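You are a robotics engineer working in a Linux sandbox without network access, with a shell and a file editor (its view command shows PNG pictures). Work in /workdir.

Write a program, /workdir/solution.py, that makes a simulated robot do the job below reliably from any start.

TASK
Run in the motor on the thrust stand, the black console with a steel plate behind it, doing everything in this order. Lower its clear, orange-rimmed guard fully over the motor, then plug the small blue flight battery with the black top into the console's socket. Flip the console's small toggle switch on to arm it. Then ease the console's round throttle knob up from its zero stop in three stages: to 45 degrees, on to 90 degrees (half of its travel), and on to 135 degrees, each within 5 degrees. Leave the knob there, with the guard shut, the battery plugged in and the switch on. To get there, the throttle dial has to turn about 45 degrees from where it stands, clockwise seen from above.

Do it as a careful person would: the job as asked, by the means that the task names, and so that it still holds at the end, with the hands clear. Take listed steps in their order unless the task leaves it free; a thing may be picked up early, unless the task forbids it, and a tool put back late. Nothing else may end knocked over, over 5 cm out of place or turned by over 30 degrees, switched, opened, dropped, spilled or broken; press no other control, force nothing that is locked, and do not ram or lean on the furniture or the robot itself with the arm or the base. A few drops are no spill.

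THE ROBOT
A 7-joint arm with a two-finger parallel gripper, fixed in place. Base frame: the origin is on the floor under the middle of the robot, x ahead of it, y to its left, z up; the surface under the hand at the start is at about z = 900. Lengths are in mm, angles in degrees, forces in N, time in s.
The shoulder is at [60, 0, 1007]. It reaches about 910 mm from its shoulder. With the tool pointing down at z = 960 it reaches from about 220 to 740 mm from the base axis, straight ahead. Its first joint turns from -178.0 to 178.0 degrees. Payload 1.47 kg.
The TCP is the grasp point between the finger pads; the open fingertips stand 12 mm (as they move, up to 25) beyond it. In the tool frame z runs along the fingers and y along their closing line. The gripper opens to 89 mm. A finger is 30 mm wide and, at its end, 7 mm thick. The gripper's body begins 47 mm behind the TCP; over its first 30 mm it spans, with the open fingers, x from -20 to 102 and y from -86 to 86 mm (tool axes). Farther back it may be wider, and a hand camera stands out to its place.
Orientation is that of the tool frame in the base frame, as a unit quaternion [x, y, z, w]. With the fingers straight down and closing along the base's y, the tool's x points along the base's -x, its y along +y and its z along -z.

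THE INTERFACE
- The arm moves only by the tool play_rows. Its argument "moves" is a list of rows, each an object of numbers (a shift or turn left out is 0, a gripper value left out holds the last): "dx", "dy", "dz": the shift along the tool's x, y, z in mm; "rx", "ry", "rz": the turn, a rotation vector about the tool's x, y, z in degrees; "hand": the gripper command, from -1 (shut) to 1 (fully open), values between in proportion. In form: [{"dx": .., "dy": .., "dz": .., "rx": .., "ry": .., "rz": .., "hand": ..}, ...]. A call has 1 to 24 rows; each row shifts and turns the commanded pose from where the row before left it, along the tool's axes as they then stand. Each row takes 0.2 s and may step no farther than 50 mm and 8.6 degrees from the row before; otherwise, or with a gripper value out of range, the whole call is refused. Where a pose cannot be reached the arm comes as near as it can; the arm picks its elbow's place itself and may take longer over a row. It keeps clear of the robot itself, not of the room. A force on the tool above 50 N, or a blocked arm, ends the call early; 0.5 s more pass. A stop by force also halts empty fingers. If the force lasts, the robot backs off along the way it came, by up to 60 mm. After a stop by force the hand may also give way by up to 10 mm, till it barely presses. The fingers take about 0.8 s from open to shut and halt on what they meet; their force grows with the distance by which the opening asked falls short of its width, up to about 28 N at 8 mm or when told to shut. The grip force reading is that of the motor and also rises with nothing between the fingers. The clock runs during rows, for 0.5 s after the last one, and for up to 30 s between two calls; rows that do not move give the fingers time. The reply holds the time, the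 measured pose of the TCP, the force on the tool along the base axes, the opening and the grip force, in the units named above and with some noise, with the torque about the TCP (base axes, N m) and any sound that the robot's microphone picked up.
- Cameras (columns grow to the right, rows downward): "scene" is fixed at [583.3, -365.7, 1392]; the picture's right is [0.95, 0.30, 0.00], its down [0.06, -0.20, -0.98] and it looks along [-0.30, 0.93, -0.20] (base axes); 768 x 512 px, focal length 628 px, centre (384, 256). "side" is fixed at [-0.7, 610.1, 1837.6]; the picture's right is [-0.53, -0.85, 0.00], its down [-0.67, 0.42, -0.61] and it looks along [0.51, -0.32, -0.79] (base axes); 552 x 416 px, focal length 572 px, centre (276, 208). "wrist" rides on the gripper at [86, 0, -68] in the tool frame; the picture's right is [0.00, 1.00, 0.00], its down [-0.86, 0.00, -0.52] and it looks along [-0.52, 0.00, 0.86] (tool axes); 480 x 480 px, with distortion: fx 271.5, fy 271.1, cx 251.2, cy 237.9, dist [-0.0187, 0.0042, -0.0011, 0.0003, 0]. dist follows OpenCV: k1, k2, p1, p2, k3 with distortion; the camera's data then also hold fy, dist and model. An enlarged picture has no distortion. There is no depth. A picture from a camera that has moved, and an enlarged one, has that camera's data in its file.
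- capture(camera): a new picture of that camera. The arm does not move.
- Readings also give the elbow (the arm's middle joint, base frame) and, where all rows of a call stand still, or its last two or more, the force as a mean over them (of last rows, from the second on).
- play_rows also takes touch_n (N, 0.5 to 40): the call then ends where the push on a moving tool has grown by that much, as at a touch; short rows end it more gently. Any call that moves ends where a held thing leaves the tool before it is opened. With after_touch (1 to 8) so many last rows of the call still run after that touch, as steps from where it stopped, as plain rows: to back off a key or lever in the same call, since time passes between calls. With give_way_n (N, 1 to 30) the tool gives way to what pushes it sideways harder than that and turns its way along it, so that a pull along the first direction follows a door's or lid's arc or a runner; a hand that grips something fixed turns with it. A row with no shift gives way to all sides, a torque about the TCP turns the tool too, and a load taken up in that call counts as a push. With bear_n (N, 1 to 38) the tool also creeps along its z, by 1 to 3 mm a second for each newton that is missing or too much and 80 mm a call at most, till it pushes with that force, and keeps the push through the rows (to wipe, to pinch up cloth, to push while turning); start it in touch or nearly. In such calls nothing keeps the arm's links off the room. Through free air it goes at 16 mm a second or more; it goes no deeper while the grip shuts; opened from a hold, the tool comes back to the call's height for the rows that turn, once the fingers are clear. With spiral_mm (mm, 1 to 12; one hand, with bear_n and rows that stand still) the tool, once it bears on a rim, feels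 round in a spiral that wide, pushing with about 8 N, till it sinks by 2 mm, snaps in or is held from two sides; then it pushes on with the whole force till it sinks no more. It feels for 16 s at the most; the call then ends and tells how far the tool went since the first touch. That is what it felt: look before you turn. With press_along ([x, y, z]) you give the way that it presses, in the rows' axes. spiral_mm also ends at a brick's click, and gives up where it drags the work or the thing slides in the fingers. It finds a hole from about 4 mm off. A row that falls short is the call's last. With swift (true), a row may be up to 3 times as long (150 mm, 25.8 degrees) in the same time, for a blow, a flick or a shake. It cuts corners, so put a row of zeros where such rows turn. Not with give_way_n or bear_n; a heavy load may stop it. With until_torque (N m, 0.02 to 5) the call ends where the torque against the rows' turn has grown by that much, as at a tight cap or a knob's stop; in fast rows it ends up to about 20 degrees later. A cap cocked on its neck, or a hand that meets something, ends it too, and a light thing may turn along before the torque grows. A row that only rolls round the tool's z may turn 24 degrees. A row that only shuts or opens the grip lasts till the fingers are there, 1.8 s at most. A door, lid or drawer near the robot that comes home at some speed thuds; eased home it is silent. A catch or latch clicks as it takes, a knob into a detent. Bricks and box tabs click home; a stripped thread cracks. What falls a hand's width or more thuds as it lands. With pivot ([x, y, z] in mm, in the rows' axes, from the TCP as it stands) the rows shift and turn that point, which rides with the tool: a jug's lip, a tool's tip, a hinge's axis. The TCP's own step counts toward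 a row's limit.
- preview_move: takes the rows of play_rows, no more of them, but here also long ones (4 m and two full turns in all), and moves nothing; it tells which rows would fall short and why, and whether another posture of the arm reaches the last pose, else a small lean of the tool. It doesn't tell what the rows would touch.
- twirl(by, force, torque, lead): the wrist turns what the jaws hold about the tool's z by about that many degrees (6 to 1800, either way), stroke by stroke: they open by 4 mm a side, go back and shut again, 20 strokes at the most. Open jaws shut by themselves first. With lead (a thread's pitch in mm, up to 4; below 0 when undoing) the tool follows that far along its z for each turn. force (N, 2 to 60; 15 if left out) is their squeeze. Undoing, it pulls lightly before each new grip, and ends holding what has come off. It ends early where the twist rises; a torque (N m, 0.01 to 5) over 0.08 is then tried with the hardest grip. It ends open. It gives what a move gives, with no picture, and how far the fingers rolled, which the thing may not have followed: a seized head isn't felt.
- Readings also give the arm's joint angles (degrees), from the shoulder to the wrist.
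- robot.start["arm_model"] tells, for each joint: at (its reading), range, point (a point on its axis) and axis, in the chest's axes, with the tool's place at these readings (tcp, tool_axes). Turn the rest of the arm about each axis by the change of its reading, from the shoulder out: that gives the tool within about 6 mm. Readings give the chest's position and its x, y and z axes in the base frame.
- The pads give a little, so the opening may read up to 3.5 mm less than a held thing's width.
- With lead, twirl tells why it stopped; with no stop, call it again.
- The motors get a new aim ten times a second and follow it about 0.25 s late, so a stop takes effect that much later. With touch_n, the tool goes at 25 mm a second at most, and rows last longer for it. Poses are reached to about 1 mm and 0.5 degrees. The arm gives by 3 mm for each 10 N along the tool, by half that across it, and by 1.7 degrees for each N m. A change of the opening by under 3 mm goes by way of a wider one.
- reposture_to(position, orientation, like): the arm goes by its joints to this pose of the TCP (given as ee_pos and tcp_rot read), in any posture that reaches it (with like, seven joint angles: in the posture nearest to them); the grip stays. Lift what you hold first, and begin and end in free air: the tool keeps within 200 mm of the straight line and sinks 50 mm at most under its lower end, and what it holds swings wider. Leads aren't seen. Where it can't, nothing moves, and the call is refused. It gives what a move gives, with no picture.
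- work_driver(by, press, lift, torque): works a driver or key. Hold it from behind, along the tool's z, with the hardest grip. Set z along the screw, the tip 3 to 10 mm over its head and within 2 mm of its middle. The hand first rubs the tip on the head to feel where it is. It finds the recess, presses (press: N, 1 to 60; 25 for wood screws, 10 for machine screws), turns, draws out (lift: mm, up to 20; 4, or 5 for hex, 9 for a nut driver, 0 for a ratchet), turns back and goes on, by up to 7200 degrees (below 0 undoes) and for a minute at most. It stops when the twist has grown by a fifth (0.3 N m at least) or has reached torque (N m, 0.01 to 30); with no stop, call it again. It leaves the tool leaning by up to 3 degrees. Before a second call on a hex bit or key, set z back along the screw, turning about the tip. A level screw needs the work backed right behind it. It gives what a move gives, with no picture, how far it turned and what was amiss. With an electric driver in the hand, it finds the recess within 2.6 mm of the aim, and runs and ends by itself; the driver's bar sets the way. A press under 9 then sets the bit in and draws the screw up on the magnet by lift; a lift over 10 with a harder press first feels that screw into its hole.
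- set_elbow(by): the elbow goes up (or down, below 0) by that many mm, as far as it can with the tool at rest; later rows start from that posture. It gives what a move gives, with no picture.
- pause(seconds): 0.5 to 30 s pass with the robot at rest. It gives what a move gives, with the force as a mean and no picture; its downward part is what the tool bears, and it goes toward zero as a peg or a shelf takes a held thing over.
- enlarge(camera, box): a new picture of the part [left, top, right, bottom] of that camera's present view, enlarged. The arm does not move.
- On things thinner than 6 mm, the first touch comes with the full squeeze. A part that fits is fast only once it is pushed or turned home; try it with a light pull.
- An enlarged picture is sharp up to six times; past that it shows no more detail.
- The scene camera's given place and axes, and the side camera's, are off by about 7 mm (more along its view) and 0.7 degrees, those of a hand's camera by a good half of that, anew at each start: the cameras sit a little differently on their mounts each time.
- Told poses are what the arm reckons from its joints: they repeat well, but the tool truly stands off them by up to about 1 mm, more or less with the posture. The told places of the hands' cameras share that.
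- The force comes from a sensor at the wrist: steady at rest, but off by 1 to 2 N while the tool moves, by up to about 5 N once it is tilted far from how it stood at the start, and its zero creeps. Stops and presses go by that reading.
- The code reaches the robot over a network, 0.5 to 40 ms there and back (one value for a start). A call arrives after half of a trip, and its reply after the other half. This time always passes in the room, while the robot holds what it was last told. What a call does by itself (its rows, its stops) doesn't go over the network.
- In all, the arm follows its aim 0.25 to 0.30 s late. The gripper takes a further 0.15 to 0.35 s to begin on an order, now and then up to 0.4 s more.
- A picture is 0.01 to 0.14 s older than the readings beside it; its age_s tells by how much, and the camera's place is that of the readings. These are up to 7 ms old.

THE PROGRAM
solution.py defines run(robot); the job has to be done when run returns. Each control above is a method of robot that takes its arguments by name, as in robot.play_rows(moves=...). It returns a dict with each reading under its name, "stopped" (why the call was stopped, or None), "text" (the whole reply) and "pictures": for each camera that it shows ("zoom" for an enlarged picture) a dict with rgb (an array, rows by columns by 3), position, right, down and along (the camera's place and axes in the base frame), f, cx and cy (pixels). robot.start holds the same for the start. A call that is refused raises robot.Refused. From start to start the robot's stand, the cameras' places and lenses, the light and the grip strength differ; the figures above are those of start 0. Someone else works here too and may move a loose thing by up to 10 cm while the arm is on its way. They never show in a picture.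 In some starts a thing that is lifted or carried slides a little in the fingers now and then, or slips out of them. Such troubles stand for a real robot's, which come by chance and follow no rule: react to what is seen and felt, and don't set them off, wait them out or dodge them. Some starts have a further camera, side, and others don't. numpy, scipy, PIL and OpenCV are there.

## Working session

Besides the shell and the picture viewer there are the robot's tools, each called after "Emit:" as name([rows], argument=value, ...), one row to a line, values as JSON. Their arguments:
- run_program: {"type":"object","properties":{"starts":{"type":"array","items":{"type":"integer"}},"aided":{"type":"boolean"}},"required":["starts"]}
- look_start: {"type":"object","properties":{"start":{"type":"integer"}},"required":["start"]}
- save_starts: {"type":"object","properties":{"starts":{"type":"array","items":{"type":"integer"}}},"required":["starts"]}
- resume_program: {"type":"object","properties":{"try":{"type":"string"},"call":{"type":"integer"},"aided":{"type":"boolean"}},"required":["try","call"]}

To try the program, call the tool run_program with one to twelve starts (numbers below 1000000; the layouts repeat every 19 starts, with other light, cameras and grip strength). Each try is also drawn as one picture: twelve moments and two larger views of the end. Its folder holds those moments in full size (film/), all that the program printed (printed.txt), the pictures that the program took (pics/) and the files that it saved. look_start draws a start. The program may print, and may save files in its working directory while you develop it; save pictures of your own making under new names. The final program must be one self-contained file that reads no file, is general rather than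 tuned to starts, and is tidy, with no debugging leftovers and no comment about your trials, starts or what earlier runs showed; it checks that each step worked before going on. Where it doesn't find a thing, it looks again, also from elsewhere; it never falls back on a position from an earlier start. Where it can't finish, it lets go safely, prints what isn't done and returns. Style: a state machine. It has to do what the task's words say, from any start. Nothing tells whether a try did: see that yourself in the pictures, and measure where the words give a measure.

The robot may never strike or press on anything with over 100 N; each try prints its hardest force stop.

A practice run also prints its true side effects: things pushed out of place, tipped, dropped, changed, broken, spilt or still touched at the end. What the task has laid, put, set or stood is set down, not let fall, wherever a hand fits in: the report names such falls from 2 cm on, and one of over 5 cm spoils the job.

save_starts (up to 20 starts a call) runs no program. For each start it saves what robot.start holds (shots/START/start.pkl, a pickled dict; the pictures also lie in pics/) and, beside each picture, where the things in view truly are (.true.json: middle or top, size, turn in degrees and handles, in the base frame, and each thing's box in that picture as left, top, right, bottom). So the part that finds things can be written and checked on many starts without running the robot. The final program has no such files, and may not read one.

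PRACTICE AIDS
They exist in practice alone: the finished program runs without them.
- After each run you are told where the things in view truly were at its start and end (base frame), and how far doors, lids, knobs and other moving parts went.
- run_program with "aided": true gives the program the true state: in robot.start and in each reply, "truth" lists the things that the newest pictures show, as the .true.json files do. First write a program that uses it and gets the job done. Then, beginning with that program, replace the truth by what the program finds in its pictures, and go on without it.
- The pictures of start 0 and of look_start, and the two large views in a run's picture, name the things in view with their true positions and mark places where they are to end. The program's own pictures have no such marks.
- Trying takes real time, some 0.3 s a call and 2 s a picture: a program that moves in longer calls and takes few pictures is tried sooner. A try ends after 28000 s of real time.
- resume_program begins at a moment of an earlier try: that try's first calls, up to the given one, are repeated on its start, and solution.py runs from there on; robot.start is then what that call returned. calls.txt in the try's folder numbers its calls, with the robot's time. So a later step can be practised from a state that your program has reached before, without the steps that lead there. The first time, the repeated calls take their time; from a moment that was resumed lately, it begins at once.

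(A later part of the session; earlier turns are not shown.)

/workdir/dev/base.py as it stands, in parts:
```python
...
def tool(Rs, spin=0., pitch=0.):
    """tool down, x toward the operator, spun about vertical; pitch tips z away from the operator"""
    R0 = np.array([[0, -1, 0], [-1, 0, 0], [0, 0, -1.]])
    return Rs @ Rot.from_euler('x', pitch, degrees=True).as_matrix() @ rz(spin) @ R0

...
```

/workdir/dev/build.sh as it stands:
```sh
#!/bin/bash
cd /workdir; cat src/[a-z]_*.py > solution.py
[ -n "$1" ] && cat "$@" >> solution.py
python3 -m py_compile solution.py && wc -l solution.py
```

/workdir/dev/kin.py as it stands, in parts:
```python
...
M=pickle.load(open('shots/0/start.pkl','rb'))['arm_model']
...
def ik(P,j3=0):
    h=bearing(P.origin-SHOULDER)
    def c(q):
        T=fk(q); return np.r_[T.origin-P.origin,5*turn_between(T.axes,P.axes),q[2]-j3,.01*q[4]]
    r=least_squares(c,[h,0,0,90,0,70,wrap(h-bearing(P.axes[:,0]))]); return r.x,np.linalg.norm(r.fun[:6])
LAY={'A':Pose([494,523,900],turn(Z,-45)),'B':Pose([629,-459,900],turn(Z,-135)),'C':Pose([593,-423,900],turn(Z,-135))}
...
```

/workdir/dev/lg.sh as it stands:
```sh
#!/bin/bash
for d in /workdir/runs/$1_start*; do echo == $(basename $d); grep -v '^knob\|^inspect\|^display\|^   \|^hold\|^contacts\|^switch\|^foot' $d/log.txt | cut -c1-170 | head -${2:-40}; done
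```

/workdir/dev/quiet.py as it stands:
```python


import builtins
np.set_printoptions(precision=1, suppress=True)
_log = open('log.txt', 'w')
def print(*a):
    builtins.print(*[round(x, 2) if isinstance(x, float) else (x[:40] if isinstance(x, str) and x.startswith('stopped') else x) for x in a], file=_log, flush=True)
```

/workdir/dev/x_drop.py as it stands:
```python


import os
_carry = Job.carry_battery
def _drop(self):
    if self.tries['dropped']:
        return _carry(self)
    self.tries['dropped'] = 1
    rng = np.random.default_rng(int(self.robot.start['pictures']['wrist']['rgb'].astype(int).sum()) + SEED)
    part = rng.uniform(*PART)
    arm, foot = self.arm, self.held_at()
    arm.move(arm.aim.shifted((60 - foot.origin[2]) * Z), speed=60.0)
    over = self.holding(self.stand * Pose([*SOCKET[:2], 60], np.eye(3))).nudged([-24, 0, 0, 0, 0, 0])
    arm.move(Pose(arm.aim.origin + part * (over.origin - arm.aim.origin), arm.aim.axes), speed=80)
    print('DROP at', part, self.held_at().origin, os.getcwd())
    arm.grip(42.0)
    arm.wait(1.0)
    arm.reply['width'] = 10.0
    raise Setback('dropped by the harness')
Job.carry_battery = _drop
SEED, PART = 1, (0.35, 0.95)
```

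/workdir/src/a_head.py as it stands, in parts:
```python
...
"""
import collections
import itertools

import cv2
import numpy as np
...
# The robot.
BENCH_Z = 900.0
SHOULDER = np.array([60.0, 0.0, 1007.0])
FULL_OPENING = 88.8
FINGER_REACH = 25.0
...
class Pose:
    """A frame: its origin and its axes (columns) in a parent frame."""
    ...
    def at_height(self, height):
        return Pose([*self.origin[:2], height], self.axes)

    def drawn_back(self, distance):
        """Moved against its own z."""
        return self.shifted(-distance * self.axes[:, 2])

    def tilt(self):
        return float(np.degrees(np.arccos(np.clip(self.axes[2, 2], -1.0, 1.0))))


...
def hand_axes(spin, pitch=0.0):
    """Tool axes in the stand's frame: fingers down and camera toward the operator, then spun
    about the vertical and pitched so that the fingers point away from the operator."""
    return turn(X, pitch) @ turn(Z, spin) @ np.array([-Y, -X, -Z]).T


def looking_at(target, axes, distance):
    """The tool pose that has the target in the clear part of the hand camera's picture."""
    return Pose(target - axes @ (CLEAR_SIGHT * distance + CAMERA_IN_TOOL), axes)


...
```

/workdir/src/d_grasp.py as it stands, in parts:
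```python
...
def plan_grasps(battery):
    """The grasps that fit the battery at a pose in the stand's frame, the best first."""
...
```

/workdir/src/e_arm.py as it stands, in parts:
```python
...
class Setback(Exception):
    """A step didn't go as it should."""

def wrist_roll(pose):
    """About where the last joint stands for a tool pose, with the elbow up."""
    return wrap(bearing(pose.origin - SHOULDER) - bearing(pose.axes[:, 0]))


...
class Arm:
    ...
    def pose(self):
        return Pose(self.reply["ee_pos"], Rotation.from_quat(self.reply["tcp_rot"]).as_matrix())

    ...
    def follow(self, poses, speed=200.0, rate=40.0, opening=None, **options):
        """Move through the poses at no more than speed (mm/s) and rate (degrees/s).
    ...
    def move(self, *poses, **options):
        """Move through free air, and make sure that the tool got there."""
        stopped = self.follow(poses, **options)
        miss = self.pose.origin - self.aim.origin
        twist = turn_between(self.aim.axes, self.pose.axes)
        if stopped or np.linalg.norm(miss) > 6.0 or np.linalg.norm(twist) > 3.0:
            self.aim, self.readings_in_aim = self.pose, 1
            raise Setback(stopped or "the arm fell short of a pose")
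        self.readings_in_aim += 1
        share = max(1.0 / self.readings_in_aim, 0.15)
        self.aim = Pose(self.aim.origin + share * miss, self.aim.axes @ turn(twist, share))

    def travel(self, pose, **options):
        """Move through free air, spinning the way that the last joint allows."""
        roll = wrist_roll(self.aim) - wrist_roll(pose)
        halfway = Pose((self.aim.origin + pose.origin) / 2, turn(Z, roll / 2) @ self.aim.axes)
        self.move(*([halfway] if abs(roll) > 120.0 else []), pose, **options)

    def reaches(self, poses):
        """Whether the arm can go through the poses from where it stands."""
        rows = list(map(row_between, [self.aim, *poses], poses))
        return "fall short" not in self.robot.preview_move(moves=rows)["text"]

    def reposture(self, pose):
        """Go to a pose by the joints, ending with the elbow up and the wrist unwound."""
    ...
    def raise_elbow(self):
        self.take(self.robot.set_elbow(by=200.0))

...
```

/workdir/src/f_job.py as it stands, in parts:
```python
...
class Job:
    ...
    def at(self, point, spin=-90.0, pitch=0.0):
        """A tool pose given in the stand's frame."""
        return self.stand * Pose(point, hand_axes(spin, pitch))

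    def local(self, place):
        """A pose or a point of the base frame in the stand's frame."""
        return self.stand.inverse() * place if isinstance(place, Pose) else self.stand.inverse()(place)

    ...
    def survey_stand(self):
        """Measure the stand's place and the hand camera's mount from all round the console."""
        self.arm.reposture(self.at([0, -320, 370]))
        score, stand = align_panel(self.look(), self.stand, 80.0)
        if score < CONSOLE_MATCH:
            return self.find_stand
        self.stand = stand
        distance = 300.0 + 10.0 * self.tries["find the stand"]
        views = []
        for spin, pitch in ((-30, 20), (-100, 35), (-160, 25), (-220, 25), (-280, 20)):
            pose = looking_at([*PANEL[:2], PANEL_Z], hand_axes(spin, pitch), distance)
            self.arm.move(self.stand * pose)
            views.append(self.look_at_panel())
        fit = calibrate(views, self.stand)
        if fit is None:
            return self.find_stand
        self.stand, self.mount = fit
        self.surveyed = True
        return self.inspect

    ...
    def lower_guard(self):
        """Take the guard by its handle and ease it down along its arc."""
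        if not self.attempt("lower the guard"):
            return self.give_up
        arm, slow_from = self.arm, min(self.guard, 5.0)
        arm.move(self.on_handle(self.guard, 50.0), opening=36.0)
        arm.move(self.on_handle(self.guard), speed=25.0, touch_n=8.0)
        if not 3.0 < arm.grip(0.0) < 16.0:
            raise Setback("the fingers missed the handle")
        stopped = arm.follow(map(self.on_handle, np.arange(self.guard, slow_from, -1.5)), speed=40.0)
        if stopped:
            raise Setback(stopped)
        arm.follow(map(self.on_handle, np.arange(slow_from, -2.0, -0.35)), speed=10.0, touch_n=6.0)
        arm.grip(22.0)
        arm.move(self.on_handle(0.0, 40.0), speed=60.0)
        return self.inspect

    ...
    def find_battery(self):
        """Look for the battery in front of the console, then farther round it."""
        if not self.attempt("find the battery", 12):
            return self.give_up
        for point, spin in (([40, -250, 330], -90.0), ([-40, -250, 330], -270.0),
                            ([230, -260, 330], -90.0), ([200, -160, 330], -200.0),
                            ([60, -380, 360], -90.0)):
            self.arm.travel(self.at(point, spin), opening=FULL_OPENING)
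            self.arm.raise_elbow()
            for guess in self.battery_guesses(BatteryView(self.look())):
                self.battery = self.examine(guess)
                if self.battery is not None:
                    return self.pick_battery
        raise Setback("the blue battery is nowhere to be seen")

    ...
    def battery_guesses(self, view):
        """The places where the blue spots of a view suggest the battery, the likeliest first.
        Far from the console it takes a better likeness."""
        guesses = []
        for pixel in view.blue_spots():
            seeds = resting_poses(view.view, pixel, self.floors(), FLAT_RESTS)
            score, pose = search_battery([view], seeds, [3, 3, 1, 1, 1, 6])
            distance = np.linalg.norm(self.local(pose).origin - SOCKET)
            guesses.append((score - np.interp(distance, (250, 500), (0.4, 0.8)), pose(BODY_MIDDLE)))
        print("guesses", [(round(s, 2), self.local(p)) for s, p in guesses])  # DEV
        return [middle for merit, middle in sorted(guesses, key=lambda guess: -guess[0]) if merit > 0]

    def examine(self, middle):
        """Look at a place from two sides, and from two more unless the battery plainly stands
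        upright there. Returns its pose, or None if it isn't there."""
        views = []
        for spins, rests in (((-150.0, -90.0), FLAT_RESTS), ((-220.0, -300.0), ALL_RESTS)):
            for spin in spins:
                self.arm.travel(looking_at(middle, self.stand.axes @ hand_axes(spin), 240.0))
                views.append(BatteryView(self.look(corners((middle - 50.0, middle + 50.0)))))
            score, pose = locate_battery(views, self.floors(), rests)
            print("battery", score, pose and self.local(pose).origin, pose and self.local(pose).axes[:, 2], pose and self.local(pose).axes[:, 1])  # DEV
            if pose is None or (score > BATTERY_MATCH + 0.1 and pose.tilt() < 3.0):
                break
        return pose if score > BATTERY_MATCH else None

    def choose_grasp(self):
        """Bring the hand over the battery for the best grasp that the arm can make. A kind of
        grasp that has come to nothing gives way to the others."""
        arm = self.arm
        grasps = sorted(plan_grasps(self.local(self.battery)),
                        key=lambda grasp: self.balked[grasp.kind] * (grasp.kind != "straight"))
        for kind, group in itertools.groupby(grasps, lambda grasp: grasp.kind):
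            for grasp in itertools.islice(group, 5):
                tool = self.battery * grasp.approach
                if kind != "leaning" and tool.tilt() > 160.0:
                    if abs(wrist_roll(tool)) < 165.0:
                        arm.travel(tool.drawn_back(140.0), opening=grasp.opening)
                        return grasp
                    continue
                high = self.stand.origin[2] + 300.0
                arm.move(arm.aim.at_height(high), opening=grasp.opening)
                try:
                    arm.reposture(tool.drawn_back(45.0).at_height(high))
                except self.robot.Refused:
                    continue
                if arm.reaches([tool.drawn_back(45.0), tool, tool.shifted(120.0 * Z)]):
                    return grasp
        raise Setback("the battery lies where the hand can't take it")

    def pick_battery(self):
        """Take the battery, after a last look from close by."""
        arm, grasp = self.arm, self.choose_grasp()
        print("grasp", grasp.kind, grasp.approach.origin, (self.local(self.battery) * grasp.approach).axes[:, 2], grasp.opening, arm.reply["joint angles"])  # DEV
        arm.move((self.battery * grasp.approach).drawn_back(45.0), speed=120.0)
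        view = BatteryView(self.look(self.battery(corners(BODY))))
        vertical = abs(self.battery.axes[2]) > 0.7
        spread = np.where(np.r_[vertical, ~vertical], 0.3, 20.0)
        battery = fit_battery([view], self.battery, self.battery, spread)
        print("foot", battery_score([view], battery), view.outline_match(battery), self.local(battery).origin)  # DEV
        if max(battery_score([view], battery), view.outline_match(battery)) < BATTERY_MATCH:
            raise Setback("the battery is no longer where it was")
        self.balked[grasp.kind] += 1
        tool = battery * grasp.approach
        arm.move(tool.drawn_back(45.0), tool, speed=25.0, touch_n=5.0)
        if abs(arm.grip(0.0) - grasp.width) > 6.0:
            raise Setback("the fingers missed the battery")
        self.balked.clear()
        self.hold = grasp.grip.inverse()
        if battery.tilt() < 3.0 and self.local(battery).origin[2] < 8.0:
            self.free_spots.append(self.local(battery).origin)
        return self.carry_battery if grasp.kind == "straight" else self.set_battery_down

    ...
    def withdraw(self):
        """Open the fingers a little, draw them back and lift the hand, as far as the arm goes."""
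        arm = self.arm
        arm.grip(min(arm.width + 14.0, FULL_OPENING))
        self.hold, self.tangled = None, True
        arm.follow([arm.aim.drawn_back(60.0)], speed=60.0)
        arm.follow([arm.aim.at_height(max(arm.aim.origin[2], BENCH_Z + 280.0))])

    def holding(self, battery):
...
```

```bash
cd /workdir && grep -v '^knob\|^   \|^hold\|^contacts\|^switch\|^foot' runs/019_start1/log.txt | sed -n '17,60p' | cut -c1-150; tail -5 runs/019_start7/log.txt
```

```text
set down [ 169.  -243.5   64.1] [-0.   0.7 -0.7] [ 0. -0.  1.]
lowered stopped in row 13: the force on the tool [ 168.9 -228.8   -0.8] [-3.5, -19.7, -62.8, 148.9, -48.7, -1.6, -157.8]
inspect 0.84 [ 1.  -0.5  0. ] 0.43
display dark
guesses []
guesses [(np.float64(-0.24), array([-689.8,  -73.3,   23.5]))]
guesses [(np.float64(-0.31), array([577.6, 146.1,  52.1])), (np.float64(-0.17), array([807. ,  14.3,  58.3]))]
find_battery: the arm fell short of a pose
back off [ 217.7 -220.8  330. ] 88.4  160.3
inspect 0.83 [ 1.  -0.5  0. ] 0.41
display dark
guesses []
guesses [(np.float64(-0.25), array([-618.5,  -83.6,   58. ]))]
guesses [(np.float64(-0.33), array([622.8, 178.5,  17.4])), (np.float64(-0.19), array([817.2,  18.2,  55.3]))]
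find_battery: the arm fell short of a pose
back off [ 218.  -221.8  329.4] 88.4  185.7
inspect 0.83 [ 1.  -0.5  0. ] 0.42
display dark
guesses []
guesses [(np.float64(-0.22), array([-693.3,  -64. ,   20.7]))]
guesses [(np.float64(-0.33), array([577.2, 142.6,  52.3])), (np.float64(-0.15), array([809.1,  15.4,  58.7]))]
find_battery: the arm fell short of a pose
back off [ 218.6 -222.   327.9] 88.4  210.8
inspect 0.83 [ 1.  -0.5  0. ] 0.45
display dark
guesses []
guesses [(np.float64(-0.22), array([-691.1,  -72.1,   24.8]))]
guesses [(np.float64(-0.32), array([577.1, 140.8,  54.2])), (np.float64(-0.12), array([809.5,  15.3,  56.4]))]
find_battery: the arm fell short of a pose
back off [ 218.3 -222.   328.7] 88.4  235.9
inspect 0.83 [ 1.  -0.5  0. ] 0.35
display dark
guesses []
guesses [(np.float64(-0.25), array([-622.8,  -91.9,   56. ]))]
guesses [(np.float64(-0.18), array([815.3,  17.8,  57.2]))]
find_battery: the arm fell short of a pose
back off [ 218.5 -221.9  329.7] 88.4  260.4
inspect 0.83 [ 1.  -0.5  0. ] 0.35
display dark
guesses [(np.float64(0.24), array([ 168.7, -229.9,   38.8]))]
battery 0.89 [ 168.2 -228.3   -0.1] [ 0. -0.  1.] [-1. -0.  0.]
grasp straight [ 0.  0. 70.] [-0.  0. -1.] 60.0 [-26.9, 6.9, -31.0, 86.1, 3.6, 87.8, -13.7]
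pull True stopped in row 5: the force on the tool  [-0.1  0.7  0.1] [ 0.1  0.1 -3.5]
seated 0.78 [0.2 0.4 0.7]
pick_battery: the arm fell short of a pose
back off [ 205.3 -162.1  268.7] 46.0  401.5
inspect 0.84 [-0.5 -0.5  0. ] 0.23
display dark
Not done: plug in the battery, arm the switch, turn the throttle to 45 degrees, turn the throttle to 90 degrees, turn the throttle to 135 degrees.
```

View /workdir/runs/019_start7/film.png

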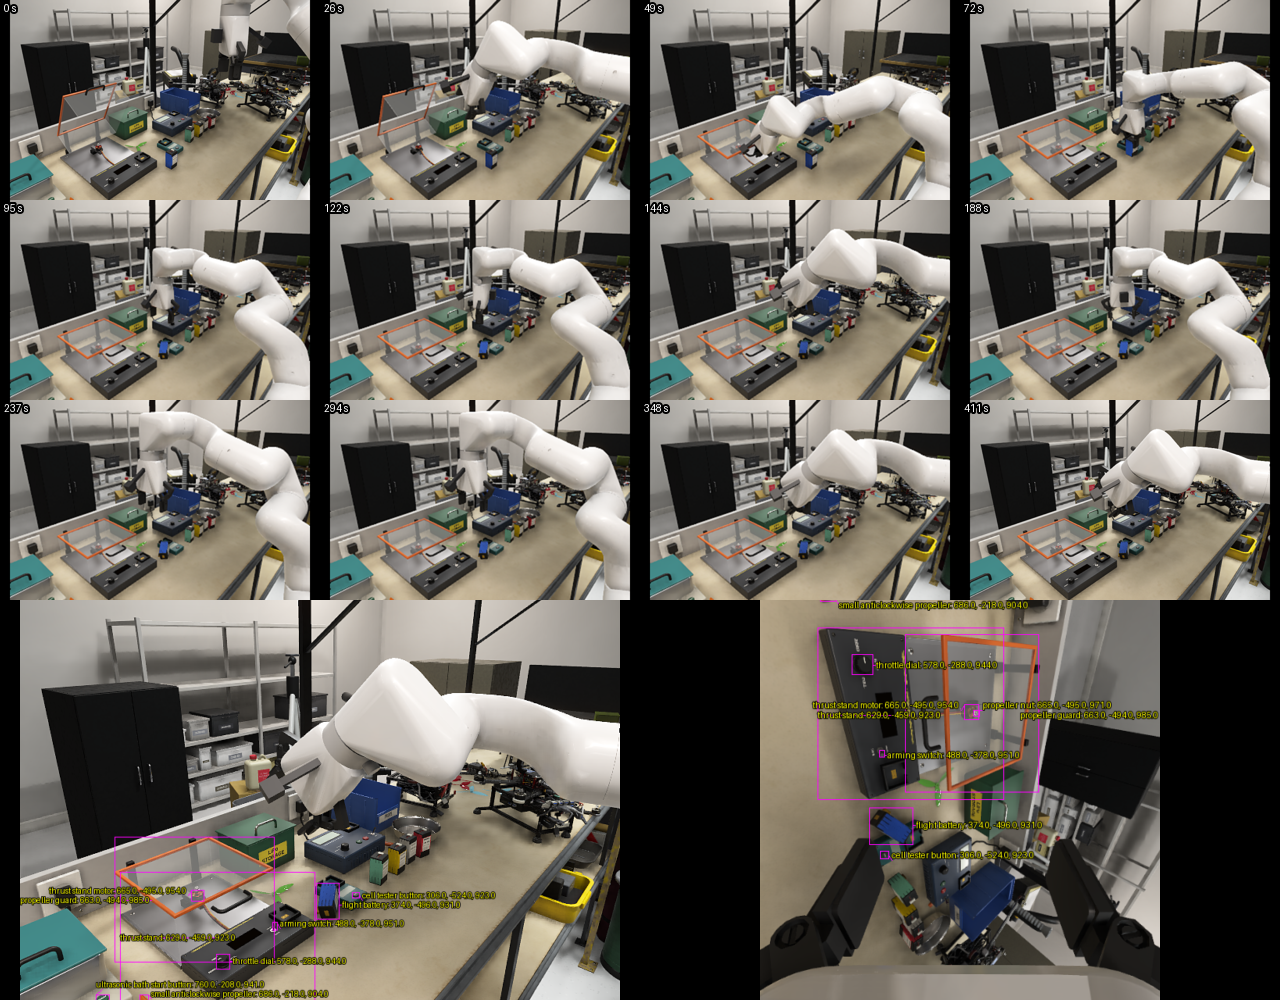

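```bash
cd /workdir && cat > dev/t_ik.py <<'E'
import sys; sys.path.insert(0,'dev')
from kin import *
np.set_printoptions(precision=0,linewidth=200,suppress=True)
print(np.array(M['range']).tolist())
for n in 'AB':
    for p,s,t in (([40,-250,330],-90,0),([230,-350,300],-90,30),([-40,-250,300],-270,0),([-200,-350,300],-270,30),([150,-260,280],-180,0),([218,-221,330],-90,0),([0,-320,370],-90,0)):
        q,e=ik(LAY[n]*Pose(p,hand_axes(s,t))); print(n,p,s,t,q,round(e,1))
    for m in ([170,-230,37],[190,-130,37],[260,-200,37]):
        for s in (-150,-90,-220,-300):
            q,e=ik(LAY[n]*looking_at(m,hand_axes(s),240.))
            if e>1 or q[3]<45: print(n,'examine',m,s,q,round(e,1))
E
python3 dev/t_ik.py
```

```text
[[-175.0, 175.0], [-116.0, 118.0], [-175.0, 175.0], [-3.0, 181.0], [-175.0, 175.0], [-95.0, 178.0], [-175.0, 175.0]]
A [40, -250, 330] -90 0 [ 48.  -1.   0.  74.  -0. 107. -87.] 0.0
A [230, -350, 300] -90 30 [   7.  -38.   -0.  122.   19.   73. -130.] 0.0
A [-40, -250, 300] -270 0 [ 59.  -2.   0.  80.  -0. 102. 104.] 0.0
A [-200, -350, 300] -270 30 [ 96. -25.   0. 112. -24.  75. 143.] 0.0
A [150, -260, 280] -180 0 [ 33.  -6.   0.  88.  -0.  98. -12.] 0.0
A [218, -221, 330] -90 0 [  26.   12.   -0.   57.   -0.  111. -109.] 0.0
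A [0, -320, 370] -90 0 [ 55.  -9.  -0.  75.   0. 114. -80.] 0.0
B [40, -250, 330] -90 0 [-40.  11.  -0.  58.  -0. 111. -85.] 0.0
B [230, -350, 300] -90 30 [ -74.  -32.   -0.  118.   15.   68. -122.] 0.0
B [-40, -250, 300] -270 0 [-31.  10.  -0.  66.  -0. 104. 104.] 0.0
B [-200, -350, 300] -270 30 [  1. -17.   0. 106. -22.  71. 140.] 0.0
B [150, -260, 280] -180 0 [-54.   4.  -0.  77.  -0.  99.  -9.] 0.0
B [218, -221, 330] -90 0 [ -60.   34.   -0.   23.   -0.  123. -105.] 0.8
B [0, -320, 370] -90 0 [-34.   2.   0.  62.   0. 116. -79.] 0.0
```

```bash
cd /workdir && python3 - <<'E'
p='/workdir/src/a_head.py'; s=open(p).read()
s=s.replace("import collections\nimport itertools\n","import collections\nimport itertools\nfrom contextlib import suppress\n")
s=s.replace("BENCH_Z = 900.0\n","BENCH_Z = 900.0\nFREE_AIR_Z = BENCH_Z + 235.0\n")
open(p,'w').write(s)
p='/workdir/src/e_arm.py'; s=open(p).read()
s=s.replace('''def wrist_roll''','''class OutOfReach(Setback):
    """The arm fell short of a pose."""


def wrist_roll''',1)
s=s.replace('''        if stopped or np.linalg.norm(miss) > 6.0 or np.linalg.norm(twist) > 3.0:
            self.aim, self.readings_in_aim = self.pose, 1
            raise Setback(stopped or "the arm fell short of a pose")
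''','''        if stopped:
            raise Setback(stopped)
        if np.linalg.norm(miss) > 6.0 or np.linalg.norm(twist) > 3.0:
            self.aim, self.readings_in_aim = self.pose, 1
            raise OutOfReach("the arm fell short of a pose")
''')
s=s.replace('''    def reaches(''','''    def rise(self, **options):
        """Lift the hand over the things on the bench, as far as the arm goes."""
        with suppress(OutOfReach):
            self.move(self.aim.at_height(max(self.aim.origin[2], FREE_AIR_Z)), **options)

    def reaches(''',1)
open(p,'w').write(s)
p='/workdir/src/f_job.py'; s=open(p).read()
a=s.index('        for point, spin in (([40'); b=s.index('            for guess in self.battery_guesses')
s=s[:a]+'''        for viewpoint in (([40, -250, 330], -90, 0), ([230, -350, 300], -90, 30),
                          ([150, -260, 280], -180, 0), ([-40, -250, 300], -270, 0),
                          ([-200, -350, 300], -270, 30)):
            with suppress(OutOfReach):
                self.arm.travel(self.at(*viewpoint), opening=FULL_OPENING)
            self.arm.raise_elbow()
'''+s[b:]
s=s.replace('''                self.arm.travel(looking_at(middle, self.stand.axes @ hand_axes(spin), 240.0))
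''','''                with suppress(OutOfReach):
                    self.arm.travel(looking_at(middle, self.stand.axes @ hand_axes(spin), 240.0))
''')
s=s.replace('''                high = self.stand.origin[2] + 300.0
                arm.move(arm.aim.at_height(high), opening=grasp.opening)
                try:
                    arm.reposture(tool.drawn_back(45.0).at_height(high))
''','''                arm.rise(opening=grasp.opening)
                try:
                    arm.reposture(tool.drawn_back(45.0).at_height(FREE_AIR_Z))
''')
s=s.replace('''        arm.follow([arm.aim.drawn_back(60.0)], speed=60.0)
        arm.follow([arm.aim.at_height(max(arm.aim.origin[2], BENCH_Z + 280.0))])
''','''        with suppress(OutOfReach):
            arm.move(arm.aim.drawn_back(60.0), speed=60.0)
        arm.rise()
''')
s=s.replace('print("guesses", [(round(s, 2), self.local(p))','print("guesses", [(round(float(s), 2), self.local(p))')
open(p,'w').write(s)
E
sed -i 's/^SEED, PART = .*/SEED, PART = 1, (0.35, 0.95)/' dev/x_drop.py; dev/build.sh dev/quiet.py dev/x_drop.py
```

```text
1399 solution.py
```

Emit:
run_program(starts=[7,10,11], aided=true)

```text
start 7: the program ran to its end; ended at 258 s after 179 calls; force stops 0; side effects: none; picture: runs/020_start7/film.png
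truly, at the start (base frame, mm): propeller guard middle [687.0, -518.0, 1110.0], turned to 60.0 degrees (shut 0.0, open 100.0); thrust stand middle [629.0, -459.0, 923.0], turned -135.0 degrees; arming switch middle [488.0, -378.0, 951.0], turned to -0.0 degrees (shut 0.0, open 40.0); throttle dial middle [578.0, -288.0, 944.0], turned to 0.0 degrees (shut 0.0, open 180.0)
truly, at the end (base frame, mm): propeller guard middle [663.0, -494.0, 985.0], turned to -0.0 degrees (shut 0.0, open 100.0); thrust stand middle [629.0, -459.0, 923.0], turned -135.0 degrees; arming switch middle [495.0, -384.0, 951.0], turned to 40.0 degrees (shut 0.0, open 40.0); throttle dial middle [579.0, -288.0, 944.0], turned to 134.7 degrees (shut 0.0, open 180.0); flight battery middle [471.0, -432.0, 976.0], turned -135.0 degrees; propeller nut middle [665.0, -495.0, 971.0], turned 95.0 degrees; small anticlockwise propeller middle [686.0, -218.0, 904.0], turned -45.0 degrees; thrust stand motor middle [665.0, -495.0, 954.0], turned to 28670.3 degrees (shut 0.0, open 360.0); cell tester button middle [307.0, -529.0, 923.0], slid to -0.0 (shut 0.0, open 2.0); ultrasonic bath start button middle [760.0, -208.0, 941.0], slid to -0.0 (shut 0.0, open 2.0)
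truly, parts that move: propeller guard turns from 0 (shut) to 100 (open) degrees: 60 at the start, -0 to 60 on the way, -0 at the end; arming switch turns from 0 (shut) to 40 (open) degrees: -0 at the start, -0 to 40 on the way, 40 at the end; throttle dial turns from 0 (shut) to 180 (open) degrees: 0 at the start, 0 to 134.8 on the way, 134.7 at the end; thrust stand motor turns from 0 (shut) to 360 (open) degrees: -0 at the start, -0 to 28670.3 on the way, 28670.3 at the end; ultrasonic bath start button slides from 0 (shut) to 2 (open) mm: -0 at the start, -0 to -0 on the way, -0 at the end; cell tester button slides from 0 (shut) to 2 (open) mm: -0 at the start, -0 to -0 on the way, -0 at the end; ultrasonic bath lid turns from 0 (shut) to 100 (open) degrees: -0 at the start, -0 to -0 on the way, -0 at the end; charger mode dial turns from 0 (shut) to 120 (open) degrees: 0 at the start, 0 to 0 on the way, 0 at the end

start 10: the program ran to its end; ended at 460 s after 386 calls; force stops 0; side effects: pack tipped; picture: runs/020_start10/film.png
truly, at the start (base frame, mm): propeller guard middle [687.0, -518.0, 1110.0], turned to 60.0 degrees (shut 0.0, open 100.0); thrust stand middle [629.0, -459.0, 923.0], turned -135.0 degrees; arming switch middle [488.0, -378.0, 951.0], turned to -0.0 degrees (shut 0.0, open 40.0); throttle dial middle [578.0, -288.0, 944.0], turned to 0.0 degrees (shut 0.0, open 180.0)
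truly, at the end (base frame, mm): propeller guard middle [663.0, -494.0, 985.0], turned to -0.0 degrees (shut 0.0, open 100.0); thrust stand middle [629.0, -459.0, 923.0], turned -135.0 degrees; arming switch middle [488.0, -378.0, 951.0], turned to -0.0 degrees (shut 0.0, open 40.0); throttle dial middle [578.0, -288.0, 944.0], turned to 0.0 degrees (shut 0.0, open 180.0); flight battery middle [416.0, -517.0, 918.0], turned -165.0 degrees; propeller nut middle [665.0, -495.0, 971.0], turned -135.0 degrees; small anticlockwise propeller middle [686.0, -218.0, 904.0], turned -45.0 degrees; thrust stand motor middle [665.0, -495.0, 954.0], turned to -0.0 degrees (shut 0.0, open 360.0); cell tester button middle [308.0, -523.0, 923.0], slid to -0.0 (shut 0.0, open 2.0); ultrasonic bath start button middle [760.0, -208.0, 941.0], slid to -0.0 (shut 0.0, open 2.0)
truly, parts that move: propeller guard turns from 0 (shut) to 100 (open) degrees: 60 at the start, -0 to 60 on the way, -0 at the end; arming switch turns from 0 (shut) to 40 (open) degrees: -0 at the start, -0 to -0 on the way, -0 at the end; throttle dial turns from 0 (shut) to 180 (open) degrees: 0 at the start, 0 to 0 on the way, 0 at the end; thrust stand motor turns from 0 (shut) to 360 (open) degrees: -0 at the start, -0 to -0 on the way, -0 at the end; ultrasonic bath start button slides from 0 (shut) to 2 (open) mm: -0 at the start, -0 to -0 on the way, -0 at the end; cell tester button slides from 0 (shut) to 2 (open) mm: -0 at the start, -0 to -0 on the way, -0 at the end; ultrasonic bath lid turns from 0 (shut) to 100 (open) degrees: -0 at the start, -0 to -0 on the way, -0 at the end; charger mode dial turns from 0 (shut) to 120 (open) degrees: 0 at the start, 0 to 0 on the way, 0 at the end

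start 11: the program ran to its end; ended at 248 s after 170 calls; force stops 0; side effects: none; picture: runs/020_start11/film.png
truly, at the start (base frame, mm): propeller guard middle [652.0, -482.0, 1110.0], turned to 60.0 degrees (shut 0.0, open 100.0); thrust stand middle [593.0, -423.0, 923.0], turned -135.0 degrees; arming switch middle [453.0, -343.0, 951.0], turned to -0.0 degrees (shut 0.0, open 40.0); throttle dial middle [543.0, -253.0, 944.0], turned to 0.0 degrees (shut 0.0, open 180.0)
truly, at the end (base frame, mm): propeller guard middle [628.0, -458.0, 985.0], turned to -0.0 degrees (shut 0.0, open 100.0); thrust stand middle [593.0, -423.0, 923.0], turned -135.0 degrees; arming switch middle [459.0, -349.0, 951.0], turned to 40.0 degrees (shut 0.0, open 40.0); throttle dial middle [543.0, -253.0, 944.0], turned to 135.6 degrees (shut 0.0, open 180.0); flight battery middle [436.0, -396.0, 976.0], turned -135.0 degrees; propeller nut middle [629.0, -459.0, 971.0], turned -8.0 degrees; small anticlockwise propeller middle [651.0, -183.0, 904.0], turned -45.0 degrees; thrust stand motor middle [629.0, -459.0, 954.0], turned to 25687.0 degrees (shut 0.0, open 360.0); cell tester button middle [274.0, -486.0, 923.0], slid to -0.0 (shut 0.0, open 2.0); ultrasonic bath start button middle [725.0, -173.0, 941.0], slid to -0.0 (shut 0.0, open 2.0)
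truly, parts that move: propeller guard turns from 0 (shut) to 100 (open) degrees: 60 at the start, -0 to 60 on the way, -0 at the end; arming switch turns from 0 (shut) to 40 (open) degrees: -0 at the start, -0 to 40 on the way, 40 at the end; throttle dial turns from 0 (shut) to 180 (open) degrees: 0 at the start, 0 to 135.6 on the way, 135.6 at the end; thrust stand motor turns from 0 (shut) to 360 (open) degrees: -0 at the start, -0 to 25687 on the way, 25687 at the end; cell tester button slides from 0 (shut) to 2 (open) mm: -0 at the start, -0 to -0 on the way, -0 at the end; ultrasonic bath start button slides from 0 (shut) to 2 (open) mm: -0 at the start, -0 to -0 on the way, -0 at the end; ultrasonic bath lid turns from 0 (shut) to 100 (open) degrees: -0 at the start, -0 to -0 on the way, -0 at the end; charger mode dial turns from 0 (shut) to 120 (open) degrees: 0 at the start, 0 to 0 on the way, 0 at the end
```

```bash
cd /workdir && dev/lg.sh 020 30 | grep -v '^guesses'
```

```text
== 020_start10
battery 0.91 [ 168.6 -230.7    0.2] [0. 0. 1.] [ 0.  1. -0.]
grasp straight [ 0.  0. 70.] [-0. -0. -1.] 60.0 [-62.9, 6.9, 8.1, 85.1, -0.7, 88.4, -100.1]
DROP at 0.82 [ 124.9 -151.7   60.4] /workdir/runs/020_start10
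_drop: dropped by the harness
back off [ 124.8 -151.6  130.1] 10.0  76.3
battery 0.89 [ 171.9 -144.2   26.8] [ 0.5  0.9 -0.1] [-0.1 -0.1 -1. ]
battery 0.9 [ 172.1 -144.4   26.2] [ 0.5  0.9 -0.1] [-0.1 -0.1 -1. ]
pick_battery: the arm fell short of a pose
back off [ 189.7 -117.8  209.1] 88.8  110.9
battery 0.87 [ 171.3 -143.1   30. ] [ 0.5  0.8 -0.2] [-0.1 -0.1 -1. ]
battery 0.9 [ 172.  -144.4   26.4] [ 0.5  0.9 -0.1] [-0.1 -0.1 -1. ]
pick_battery: the arm fell short of a pose
back off [ 189.4 -116.   209. ] 88.8  144.7
battery 0.89 [ 171.9 -144.4   26.7] [ 0.5  0.9 -0.1] [-0.1 -0.1 -1. ]
battery 0.9 [ 172.  -144.4   26.5] [ 0.5  0.9 -0.1] [-0.1 -0.1 -1. ]
pick_battery: the arm fell short of a pose
back off [ 188.5 -118.   210.8] 88.8  179.7
battery 0.88 [ 171.9 -144.2   27. ] [ 0.5  0.9 -0.1] [-0.1 -0.1 -1. ]
battery 0.9 [ 172.2 -144.3   26.5] [ 0.5  0.9 -0.1] [-0.1 -0.1 -1. ]
pick_battery: the arm fell short of a pose
back off [ 190.2 -117.5  209.1] 88.8  213.4
battery 0.89 [ 172.2 -144.5   26.3] [ 0.5  0.9 -0.1] [-0.1 -0.1 -1. ]
battery 0.9 [ 172.2 -144.4   26.6] [ 0.5  0.9 -0.1] [-0.1 -0.1 -1. ]
pick_battery: the arm fell short of a pose
== 020_start11
battery 0.92 [ 169.3 -229.6    0.2] [0. 0. 1.] [ 0.  1. -0.]
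grasp straight [ 0.  0. 70.] [-0. -0. -1.] 60.0 [-46.7, -3.3, -9.5, 97.1, -0.4, 86.4, -100.9]
DROP at 0.78 [ 126.4 -155.1   60.2] /workdir/runs/020_start11
_drop: dropped by the harness
back off [ 126.1 -154.8  130.1] 10.0  77.9
battery 0.81 [ 153.8 -155.8   20.2] [ 0.9 -0.5 -0. ] [ 0.5  0.9 -0. ]
battery 0.78 [ 153.8 -155.6   19.8] [ 0.9 -0.5 -0. ] [ 0.5  0.9 -0. ]
grasp leaning [-14.1  -0.   64.1] [-0.6  0.4 -0.7] 46.0 [-78.4, 2.3, -5.7, 96.9, 45.1, 88.9, -101.7]
set down [ 169.3 -243.4   64.1] [-0.   0.7 -0.7] [0. 0. 1.]
lowered stopped in row 13: the force on the tool [ 169.3 -230.3   -0.9] [-18.5, -29.0, -52.9, 157.2, -55.5, 1.2, -156.1]
battery 0.92 [ 169.7 -229.7   -0.5] [ 0. -0.  1.] [-1. -0.  0.]
grasp straight [ 0.  0. 70.] [-0.  0. -1.] 60.0 [-22.5, -4.3, -32.5, 97.7, -2.3, 85.9, -9.9]
pull True stopped in row 4: the force on the tool  [-0.4  0.9  0.1] [-0.5  0.4 -3. ]
seated 0.82 [0.4 1.  0.2]
Done: guard shut, battery plugged in, switch on, throttle run up.
== 020_start7
battery 0.89 [ 170.1 -230.7   -1.4] [ 0. -0.  1.] [-0.  1.  0.]
grasp straight [ 0.  0. 70.] [-0.  0. -1.] 60.0 [-55.8, 6.4, 0.2, 86.2, 0.3, 87.6, -100.6]
DROP at 0.73 [ 129.1 -160.9   60.1] /workdir/runs/020_start7
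_drop: dropped by the harness
back off [ 129.4 -160.4  130.5] 10.0  76.0
battery 0.89 [ 187.2 -145.3   18.6] [ 0.4 -0.9 -0. ] [0.9 0.4 0. ]
battery 0.83 [ 187.4 -145.1   18.3] [ 0.4 -0.9 -0. ] [ 0.9  0.4 -0. ]
grasp leaning [-14.1  -0.   64.1] [-0.3  0.7 -0.7] 46.0 [-67.6, -14.5, -5.0, 119.3, 43.1, 52.0, -68.8]
set down [ 169.7 -244.6   64.1] [ 0.   0.7 -0.7] [0. 0. 1.]
lowered stopped in row 14: the force on the tool [ 169.5 -229.7    0.2] [-3.2, -18.9, -63.1, 148.8, -48.1, -2.0, -158.0]
battery 0.9 [ 168.6 -232.2   -2. ] [ 0. -0.  1.] [-1. -0.  0.]
grasp straight [ 0.  0. 70.] [-0.  0. -1.] 60.0 [-49.2, 5.7, -6.8, 87.3, 0.8, 87.1, -11.3]
pull True stopped in row 6: the force on the tool  [-0.5  0.9 -0.4] [ 0.6 -0.2 -3.2]
seated 0.8 [-0.5  0.7 -0.5]
Done: guard shut, battery plugged in, switch on, throttle run up.
```

```bash
cd /workdir && python3 - <<'E'
p='/workdir/src/f_job.py'; s=open(p).read()
a=s.index('    def choose_grasp'); b=s.index('    def pick_battery')
s=s[:a]+'''    def choose_grasp(self):
        """Bring the hand over the battery for the best grasp that the arm can make. A kind of
        grasp that has come to nothing gives way to the others."""
        arm, clearing = self.arm, self.stand([130.0, -290.0, 260.0])
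        grasps = sorted(plan_grasps(self.local(self.battery)),
                        key=lambda grasp: self.balked[grasp.kind] * (grasp.kind != "straight"))
        for kind, group in itertools.groupby(grasps, lambda grasp: grasp.kind):
            for grasp in itertools.islice(group, 4):
                tool = self.battery * grasp.approach
                near = tool.drawn_back(45.0)
                over = near.at_height(max(near.origin[2], BENCH_Z + 175.0))
                if kind == "straight" and tool.tilt() > 170.0:
                    if abs(wrist_roll(tool)) < 165.0:
                        arm.travel(over, opening=grasp.opening)
                        return grasp
                    continue
                with suppress(OutOfReach, self.robot.Refused):
                    arm.move(Pose(clearing, arm.aim.axes))
                    arm.reposture(Pose(clearing, tool.axes))
                    if arm.reaches([over, near, tool]):
                        arm.move(over, opening=grasp.opening)
                        return grasp
        raise Setback("the battery lies where the hand can't take it")

'''+s[b:]
s=s.replace('''        views = []
        for spins, rests in''','''        views = []
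        pitch = np.interp(np.linalg.norm((middle - SHOULDER)[:2]), (550, 650), (0, 20))
        for spins, rests in''')
s=s.replace('''                with suppress(OutOfReach):
                    self.arm.travel(looking_at(middle, self.stand.axes @ hand_axes(spin), 240.0))
''','''                axes = self.stand.axes @ hand_axes(spin, pitch)
                with suppress(OutOfReach):
                    self.arm.travel(looking_at(middle, axes, 245.0))
''')
open(p,'w').write(s)
E
sed -i 's/^SEED, PART = .*/SEED, PART = 1, (0.35, 0.95)/' dev/x_drop.py; dev/build.sh dev/quiet.py dev/x_drop.py
```

```text
1402 solution.py
```

Emit:
run_program(starts=[10,13,16], aided=true)

```text
start 10: the program ran to its end; ended at 349 s after 228 calls; force stops 0; side effects: none; picture: runs/021_start10/film.png
truly, at the start (base frame, mm): propeller guard middle [687.0, -518.0, 1110.0], turned to 60.0 degrees (shut 0.0, open 100.0); thrust stand middle [629.0, -459.0, 923.0], turned -135.0 degrees; arming switch middle [488.0, -378.0, 951.0], turned to -0.0 degrees (shut 0.0, open 40.0); throttle dial middle [578.0, -288.0, 944.0], turned to 0.0 degrees (shut 0.0, open 180.0)
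truly, at the end (base frame, mm): propeller guard middle [663.0, -494.0, 985.0], turned to -0.0 degrees (shut 0.0, open 100.0); thrust stand middle [629.0, -459.0, 923.0], turned -135.0 degrees; arming switch middle [495.0, -384.0, 951.0], turned to 40.0 degrees (shut 0.0, open 40.0); throttle dial middle [579.0, -288.0, 944.0], turned to 134.1 degrees (shut 0.0, open 180.0); flight battery middle [471.0, -432.0, 976.0], turned -135.0 degrees; propeller nut middle [665.0, -495.0, 971.0], turned -49.0 degrees; small anticlockwise propeller middle [686.0, -218.0, 904.0], turned -45.0 degrees; thrust stand motor middle [665.0, -495.0, 954.0], turned to 26726.2 degrees (shut 0.0, open 360.0); cell tester button middle [313.0, -520.0, 923.0], slid to -0.0 (shut 0.0, open 2.0); ultrasonic bath start button middle [760.0, -208.0, 941.0], slid to -0.0 (shut 0.0, open 2.0); cell tester middle [344.0, -550.0, 916.0], turned -133.0 degrees
truly, parts that move: propeller guard turns from 0 (shut) to 100 (open) degrees: 60 at the start, -0 to 60 on the way, -0 at the end; arming switch turns from 0 (shut) to 40 (open) degrees: -0 at the start, -0 to 40 on the way, 40 at the end; throttle dial turns from 0 (shut) to 180 (open) degrees: 0 at the start, 0 to 134.1 on the way, 134.1 at the end; thrust stand motor turns from 0 (shut) to 360 (open) degrees: -0 at the start, -0 to 26726.2 on the way, 26726.2 at the end; ultrasonic bath start button slides from 0 (shut) to 2 (open) mm: -0 at the start, -0 to -0 on the way, -0 at the end; cell tester button slides from 0 (shut) to 2 (open) mm: -0 at the start, -0 to -0 on the way, -0 at the end; ultrasonic bath lid turns from 0 (shut) to 100 (open) degrees: -0 at the start, -0 to -0 on the way, -0 at the end; charger mode dial turns from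 0 (shut) to 120 (open) degrees: 0 at the start, 0 to 0 on the way, 0 at the end

start 13: the program ran to its end; ended at 316 s after 215 calls; force stops 0; side effects: none; picture: runs/021_start13/film.png
truly, at the start (base frame, mm): propeller guard middle [652.0, -482.0, 1110.0], turned to 60.0 degrees (shut 0.0, open 100.0); thrust stand middle [593.0, -423.0, 923.0], turned -135.0 degrees; arming switch middle [453.0, -343.0, 951.0], turned to -0.0 degrees (shut 0.0, open 40.0); throttle dial middle [543.0, -253.0, 944.0], turned to 0.0 degrees (shut 0.0, open 180.0); flight battery middle [313.0, -384.0, 939.0], turned -135.0 degrees
truly, at the end (base frame, mm): propeller guard middle [628.0, -458.0, 985.0], turned to -0.0 degrees (shut 0.0, open 100.0); thrust stand middle [593.0, -423.0, 923.0], turned -135.0 degrees; arming switch middle [459.0, -349.0, 951.0], turned to 40.0 degrees (shut 0.0, open 40.0); throttle dial middle [543.0, -253.0, 944.0], turned to 135.4 degrees (shut 0.0, open 180.0); flight battery middle [436.0, -396.0, 976.0], turned -135.0 degrees; propeller nut middle [629.0, -459.0, 971.0], turned -80.0 degrees; small anticlockwise propeller middle [651.0, -183.0, 904.0], turned -45.0 degrees; thrust stand motor middle [629.0, -459.0, 954.0], turned to 25615.3 degrees (shut 0.0, open 360.0); cell tester button middle [274.0, -486.0, 923.0], slid to -0.0 (shut 0.0, open 2.0); ultrasonic bath start button middle [725.0, -173.0, 941.0], slid to -0.0 (shut 0.0, open 2.0)
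truly, parts that move: propeller guard turns from 0 (shut) to 100 (open) degrees: 60 at the start, -0 to 60 on the way, -0 at the end; arming switch turns from 0 (shut) to 40 (open) degrees: -0 at the start, -0 to 40 on the way, 40 at the end; throttle dial turns from 0 (shut) to 180 (open) degrees: 0 at the start, 0 to 135.4 on the way, 135.4 at the end; thrust stand motor turns from 0 (shut) to 360 (open) degrees: -0 at the start, -0 to 25615.3 on the way, 25615.3 at the end; ultrasonic bath start button slides from 0 (shut) to 2 (open) mm: -0 at the start, -0 to -0 on the way, -0 at the end; cell tester button slides from 0 (shut) to 2 (open) mm: -0 at the start, -0 to -0 on the way, -0 at the end; ultrasonic bath lid turns from 0 (shut) to 100 (open) degrees: -0 at the start, -0 to -0 on the way, -0 at the end; charger mode dial turns from 0 (shut) to 120 (open) degrees: 0 at the start, 0 to 0 on the way, 0 at the end

start 16: the program ran to its end; ended at 184 s after 138 calls; force stops 0; side effects: none; picture: runs/021_start16/film.png
truly, at the start (base frame, mm): propeller guard middle [652.0, -482.0, 1110.0], turned to 60.0 degrees (shut 0.0, open 100.0); thrust stand middle [593.0, -423.0, 923.0], turned -135.0 degrees; arming switch middle [453.0, -343.0, 951.0], turned to -0.0 degrees (shut 0.0, open 40.0); throttle dial middle [543.0, -253.0, 944.0], turned to 0.0 degrees (shut 0.0, open 180.0)
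truly, at the end (base frame, mm): propeller guard middle [628.0, -458.0, 985.0], turned to -0.0 degrees (shut 0.0, open 100.0); thrust stand middle [593.0, -423.0, 923.0], turned -135.0 degrees; arming switch middle [459.0, -349.0, 951.0], turned to 40.0 degrees (shut 0.0, open 40.0); throttle dial middle [543.0, -253.0, 944.0], turned to 134.2 degrees (shut 0.0, open 180.0); flight battery middle [437.0, -396.0, 976.0], turned -135.0 degrees; propeller nut middle [629.0, -459.0, 971.0], turned 179.0 degrees; small anticlockwise propeller middle [651.0, -183.0, 904.0], turned -45.0 degrees; thrust stand motor middle [629.0, -459.0, 954.0], turned to 26233.6 degrees (shut 0.0, open 360.0); cell tester button middle [274.0, -486.0, 923.0], slid to -0.0 (shut 0.0, open 2.0); ultrasonic bath start button middle [725.0, -173.0, 941.0], slid to -0.0 (shut 0.0, open 2.0)
truly, parts that move: propeller guard turns from 0 (shut) to 100 (open) degrees: 60 at the start, -0 to 60 on the way, -0 at the end; arming switch turns from 0 (shut) to 40 (open) degrees: -0 at the start, -0 to 40 on the way, 40 at the end; throttle dial turns from 0 (shut) to 180 (open) degrees: 0 at the start, 0 to 134.2 on the way, 134.2 at the end; thrust stand motor turns from 0 (shut) to 360 (open) degrees: -0 at the start, -0 to 26233.6 on the way, 26233.6 at the end; cell tester button slides from 0 (shut) to 2 (open) mm: -0 at the start, -0 to -0 on the way, -0 at the end; ultrasonic bath start button slides from 0 (shut) to 2 (open) mm: -0 at the start, -0 to -0 on the way, -0 at the end; ultrasonic bath lid turns from 0 (shut) to 100 (open) degrees: -0 at the start, -0 to -0 on the way, -0 at the end; battery tin lid turns from 0 (shut) to 105 (open) degrees: -0 at the start, -0 to -0 on the way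, -0 at the end
```

```bash
cd /workdir && dev/lg.sh 021 30 | grep -v '^guesses'
```

```text
== 021_start10
battery 0.92 [ 168.6 -231.2   -0.5] [0. 0. 1.] [ 0.  1. -0.]
grasp straight [ 0.  0. 70.] [-0. -0. -1.] 60.0 [-61.5, 5.7, 6.3, 92.2, -0.4, 82.3, -100.4]
DROP at 0.82 [ 124.8 -152.    60.3] /workdir/runs/021_start10
_drop: dropped by the harness
back off [ 124.8 -152.3  130.5] 10.0  75.1
battery 0.94 [ 151.8 -121.7   29.2] [ 0.9 -0.3 -0.2] [-0.2  0.  -1. ]
battery 0.93 [ 151.3 -121.5   27.5] [ 0.9 -0.3 -0.1] [-0.1  0.  -1. ]
grasp leaning [  0.  -14.1  64.1] [-0.8  0.2 -0.6] 50.0 [-57.6, 42.1, -43.6, 60.2, 74.3, 114.2, -113.1]
pick_battery: stopped in row 4: the force on the tool changed by as much as was asked; the commanded pose now lies on the row's line, as far along as the tool got
back off [ 245.6 -149.4   58.5] 50.0  116.7
battery 0.94 [ 151.8 -121.7   29.4] [ 0.9 -0.3 -0.2] [-0.2  0.  -1. ]
battery 0.93 [ 152.2 -121.9   28.7] [ 0.9 -0.3 -0.2] [-0.2  0.  -1. ]
grasp across [ 0. -8. 39.] [-0.2  0.  -1. ] 50.0 [-55.8, 30.3, -7.4, 58.2, 13.4, 92.9, 89.5]
set down [ 168.6 -234.1   29.1] [ 0.   0.1 -1. ] [-0.  -1.  -0.1]
lowered stopped in row 12: the force on the tool [ 168.1 -194.    28. ] [-47.1, 4.0, -9.0, 120.3, 2.6, 49.1, 167.0]
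battery 0.93 [ 166.6 -198.    29.8] [ 0.  -1.  -0.2] [-0.   0.2 -1. ]
battery 0.87 [ 168.5 -197.3   25.4] [-0.  -1.  -0.1] [ 0.   0.1 -1. ]
grasp leaning [  0.  -14.1  64.1] [ 0.   0.8 -0.6] 50.0 [-100.8, -45.8, 35.6, 149.1, 74.7, 38.4, -67.6]
set down [ 168.6 -245.5   64.1] [ 0.   0.7 -0.7] [0. 0. 1.]
lowered stopped in row 13: the force on the tool [ 168.2 -230.5   -1. ] [-123.3, -30.6, 66.1, 143.0, 91.7, 30.2, 98.4]
battery 0.91 [ 166.2 -230.8   -0.6] [0. 0. 1.] [-0.  1. -0.]
grasp straight [ 0.  0. 70.] [-0. -0. -1.] 60.0 [-30.5, 6.0, -26.5, 92.7, 2.7, 81.8, -102.9]
pull True stopped in row 5: the force on the tool  [-0.2  0.7 -0.4] [ 0.   0.1 -3.2]
seated 0.94 [-0.3  1.1  0.4]
Done: guard shut, battery plugged in, switch on, throttle run up.
== 021_start13
battery 0.91 [ 169.4 -230.3   -0.6] [0. 0. 1.] [ 0.  1. -0.]
grasp straight [ 0.  0. 70.] [-0. -0. -1.] 60.0 [-45.9, -4.4, -10.4, 103.9, -0.6, 80.4, -101.0]
DROP at 0.91 [ 120.2 -143.1   60.5] /workdir/runs/021_start13
_drop: dropped by the harness
back off [ 119.9 -143.2  129.6] 10.0  75.6
battery 0.83 [ 145.4 -128.8   21.7] [ 1.   0.2 -0. ] [-0.2  1.   0. ]
battery 0.89 [ 146.3 -129.2   19.9] [ 1.   0.2 -0. ] [-0.2  1.  -0. ]
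grasp across [-8. -0. 39.] [-0. -0. -1.] 46.0 [-46.2, 20.4, -13.2, 72.9, 5.2, 87.8, -118.4]
set down [ 169.1 -231.9   27. ] [ 0. -0. -1.] [-0. -1.  0.]
lowered stopped in row 12: the force on the tool [ 168.7 -192.2   20.1] [-44.9, -0.2, -11.7, 124.0, 0.0, 56.0, -11.7]
battery 0.89 [ 168.  -192.3   20.8] [ 0. -1. -0.] [ 1.  0. -0.]
battery 0.87 [ 168.4 -192.5   19.9] [ 0. -1. -0.] [1. 0. 0.]
grasp leaning [-14.1  -0.   64.1] [ 0.   0.7 -0.7] 46.0 [-107.7, -56.3, 33.4, 151.1, 68.0, 54.1, -63.7]
set down [ 169.1 -244.3   64.1] [-0.   0.7 -0.7] [ 0. -0.  1.]
lowered stopped in row 14: the force on the tool [ 169.5 -228.4   -0.7] [-18.8, -28.0, -52.1, 157.0, -53.5, 0.8, -157.5]
battery 0.92 [ 168.5 -228.9   -0.8] [ 0. -0.  1.] [-1.  0.  0.]
grasp straight [ 0.  0. 70.] [-0.  0. -1.] 60.0 [-22.7, -4.8, -32.2, 103.6, -2.6, 80.5, -9.3]
pull True stopped in row 6: the force on the tool  [-0.1  0.7 -0.3] [ 0.2 -0.2 -2.2]
seated 0.82 [0.3 0.7 0.1]
Done: guard shut, battery plugged in, switch on, throttle run up.
== 021_start16
battery 0.87 [ 169.1 -230.9   -0.7] [ 0. -0.  1.] [0. 1. 0.]
grasp straight [ 0.  0. 70.] [-0.  0. -1.] 60.0 [-45.7, -4.2, -10.6, 103.9, -0.5, 80.5, -101.2]
DROP at 0.42 [ 146.3 -190.6   60.3] /workdir/runs/021_start16
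_drop: dropped by the harness
back off [ 146.3 -190.8  130. ] 10.0  74.5
battery 0.81 [ 146.1 -190.2   -0.3] [0. 0. 1.] [ 0.  1. -0.]
grasp straight [ 0.  0. 70.] [-0. -0. -1.] 60.0 [-21.5, 3.5, -32.9, 95.7, 2.0, 81.4, -98.7]
pull True stopped in row 5: the force on the tool  [-0.1  1.3  0.1] [-0.1  0.  -3. ]
seated 0.97 [1.1 1.6 0.6]
Done: guard shut, battery plugged in, switch on, throttle run up.
```

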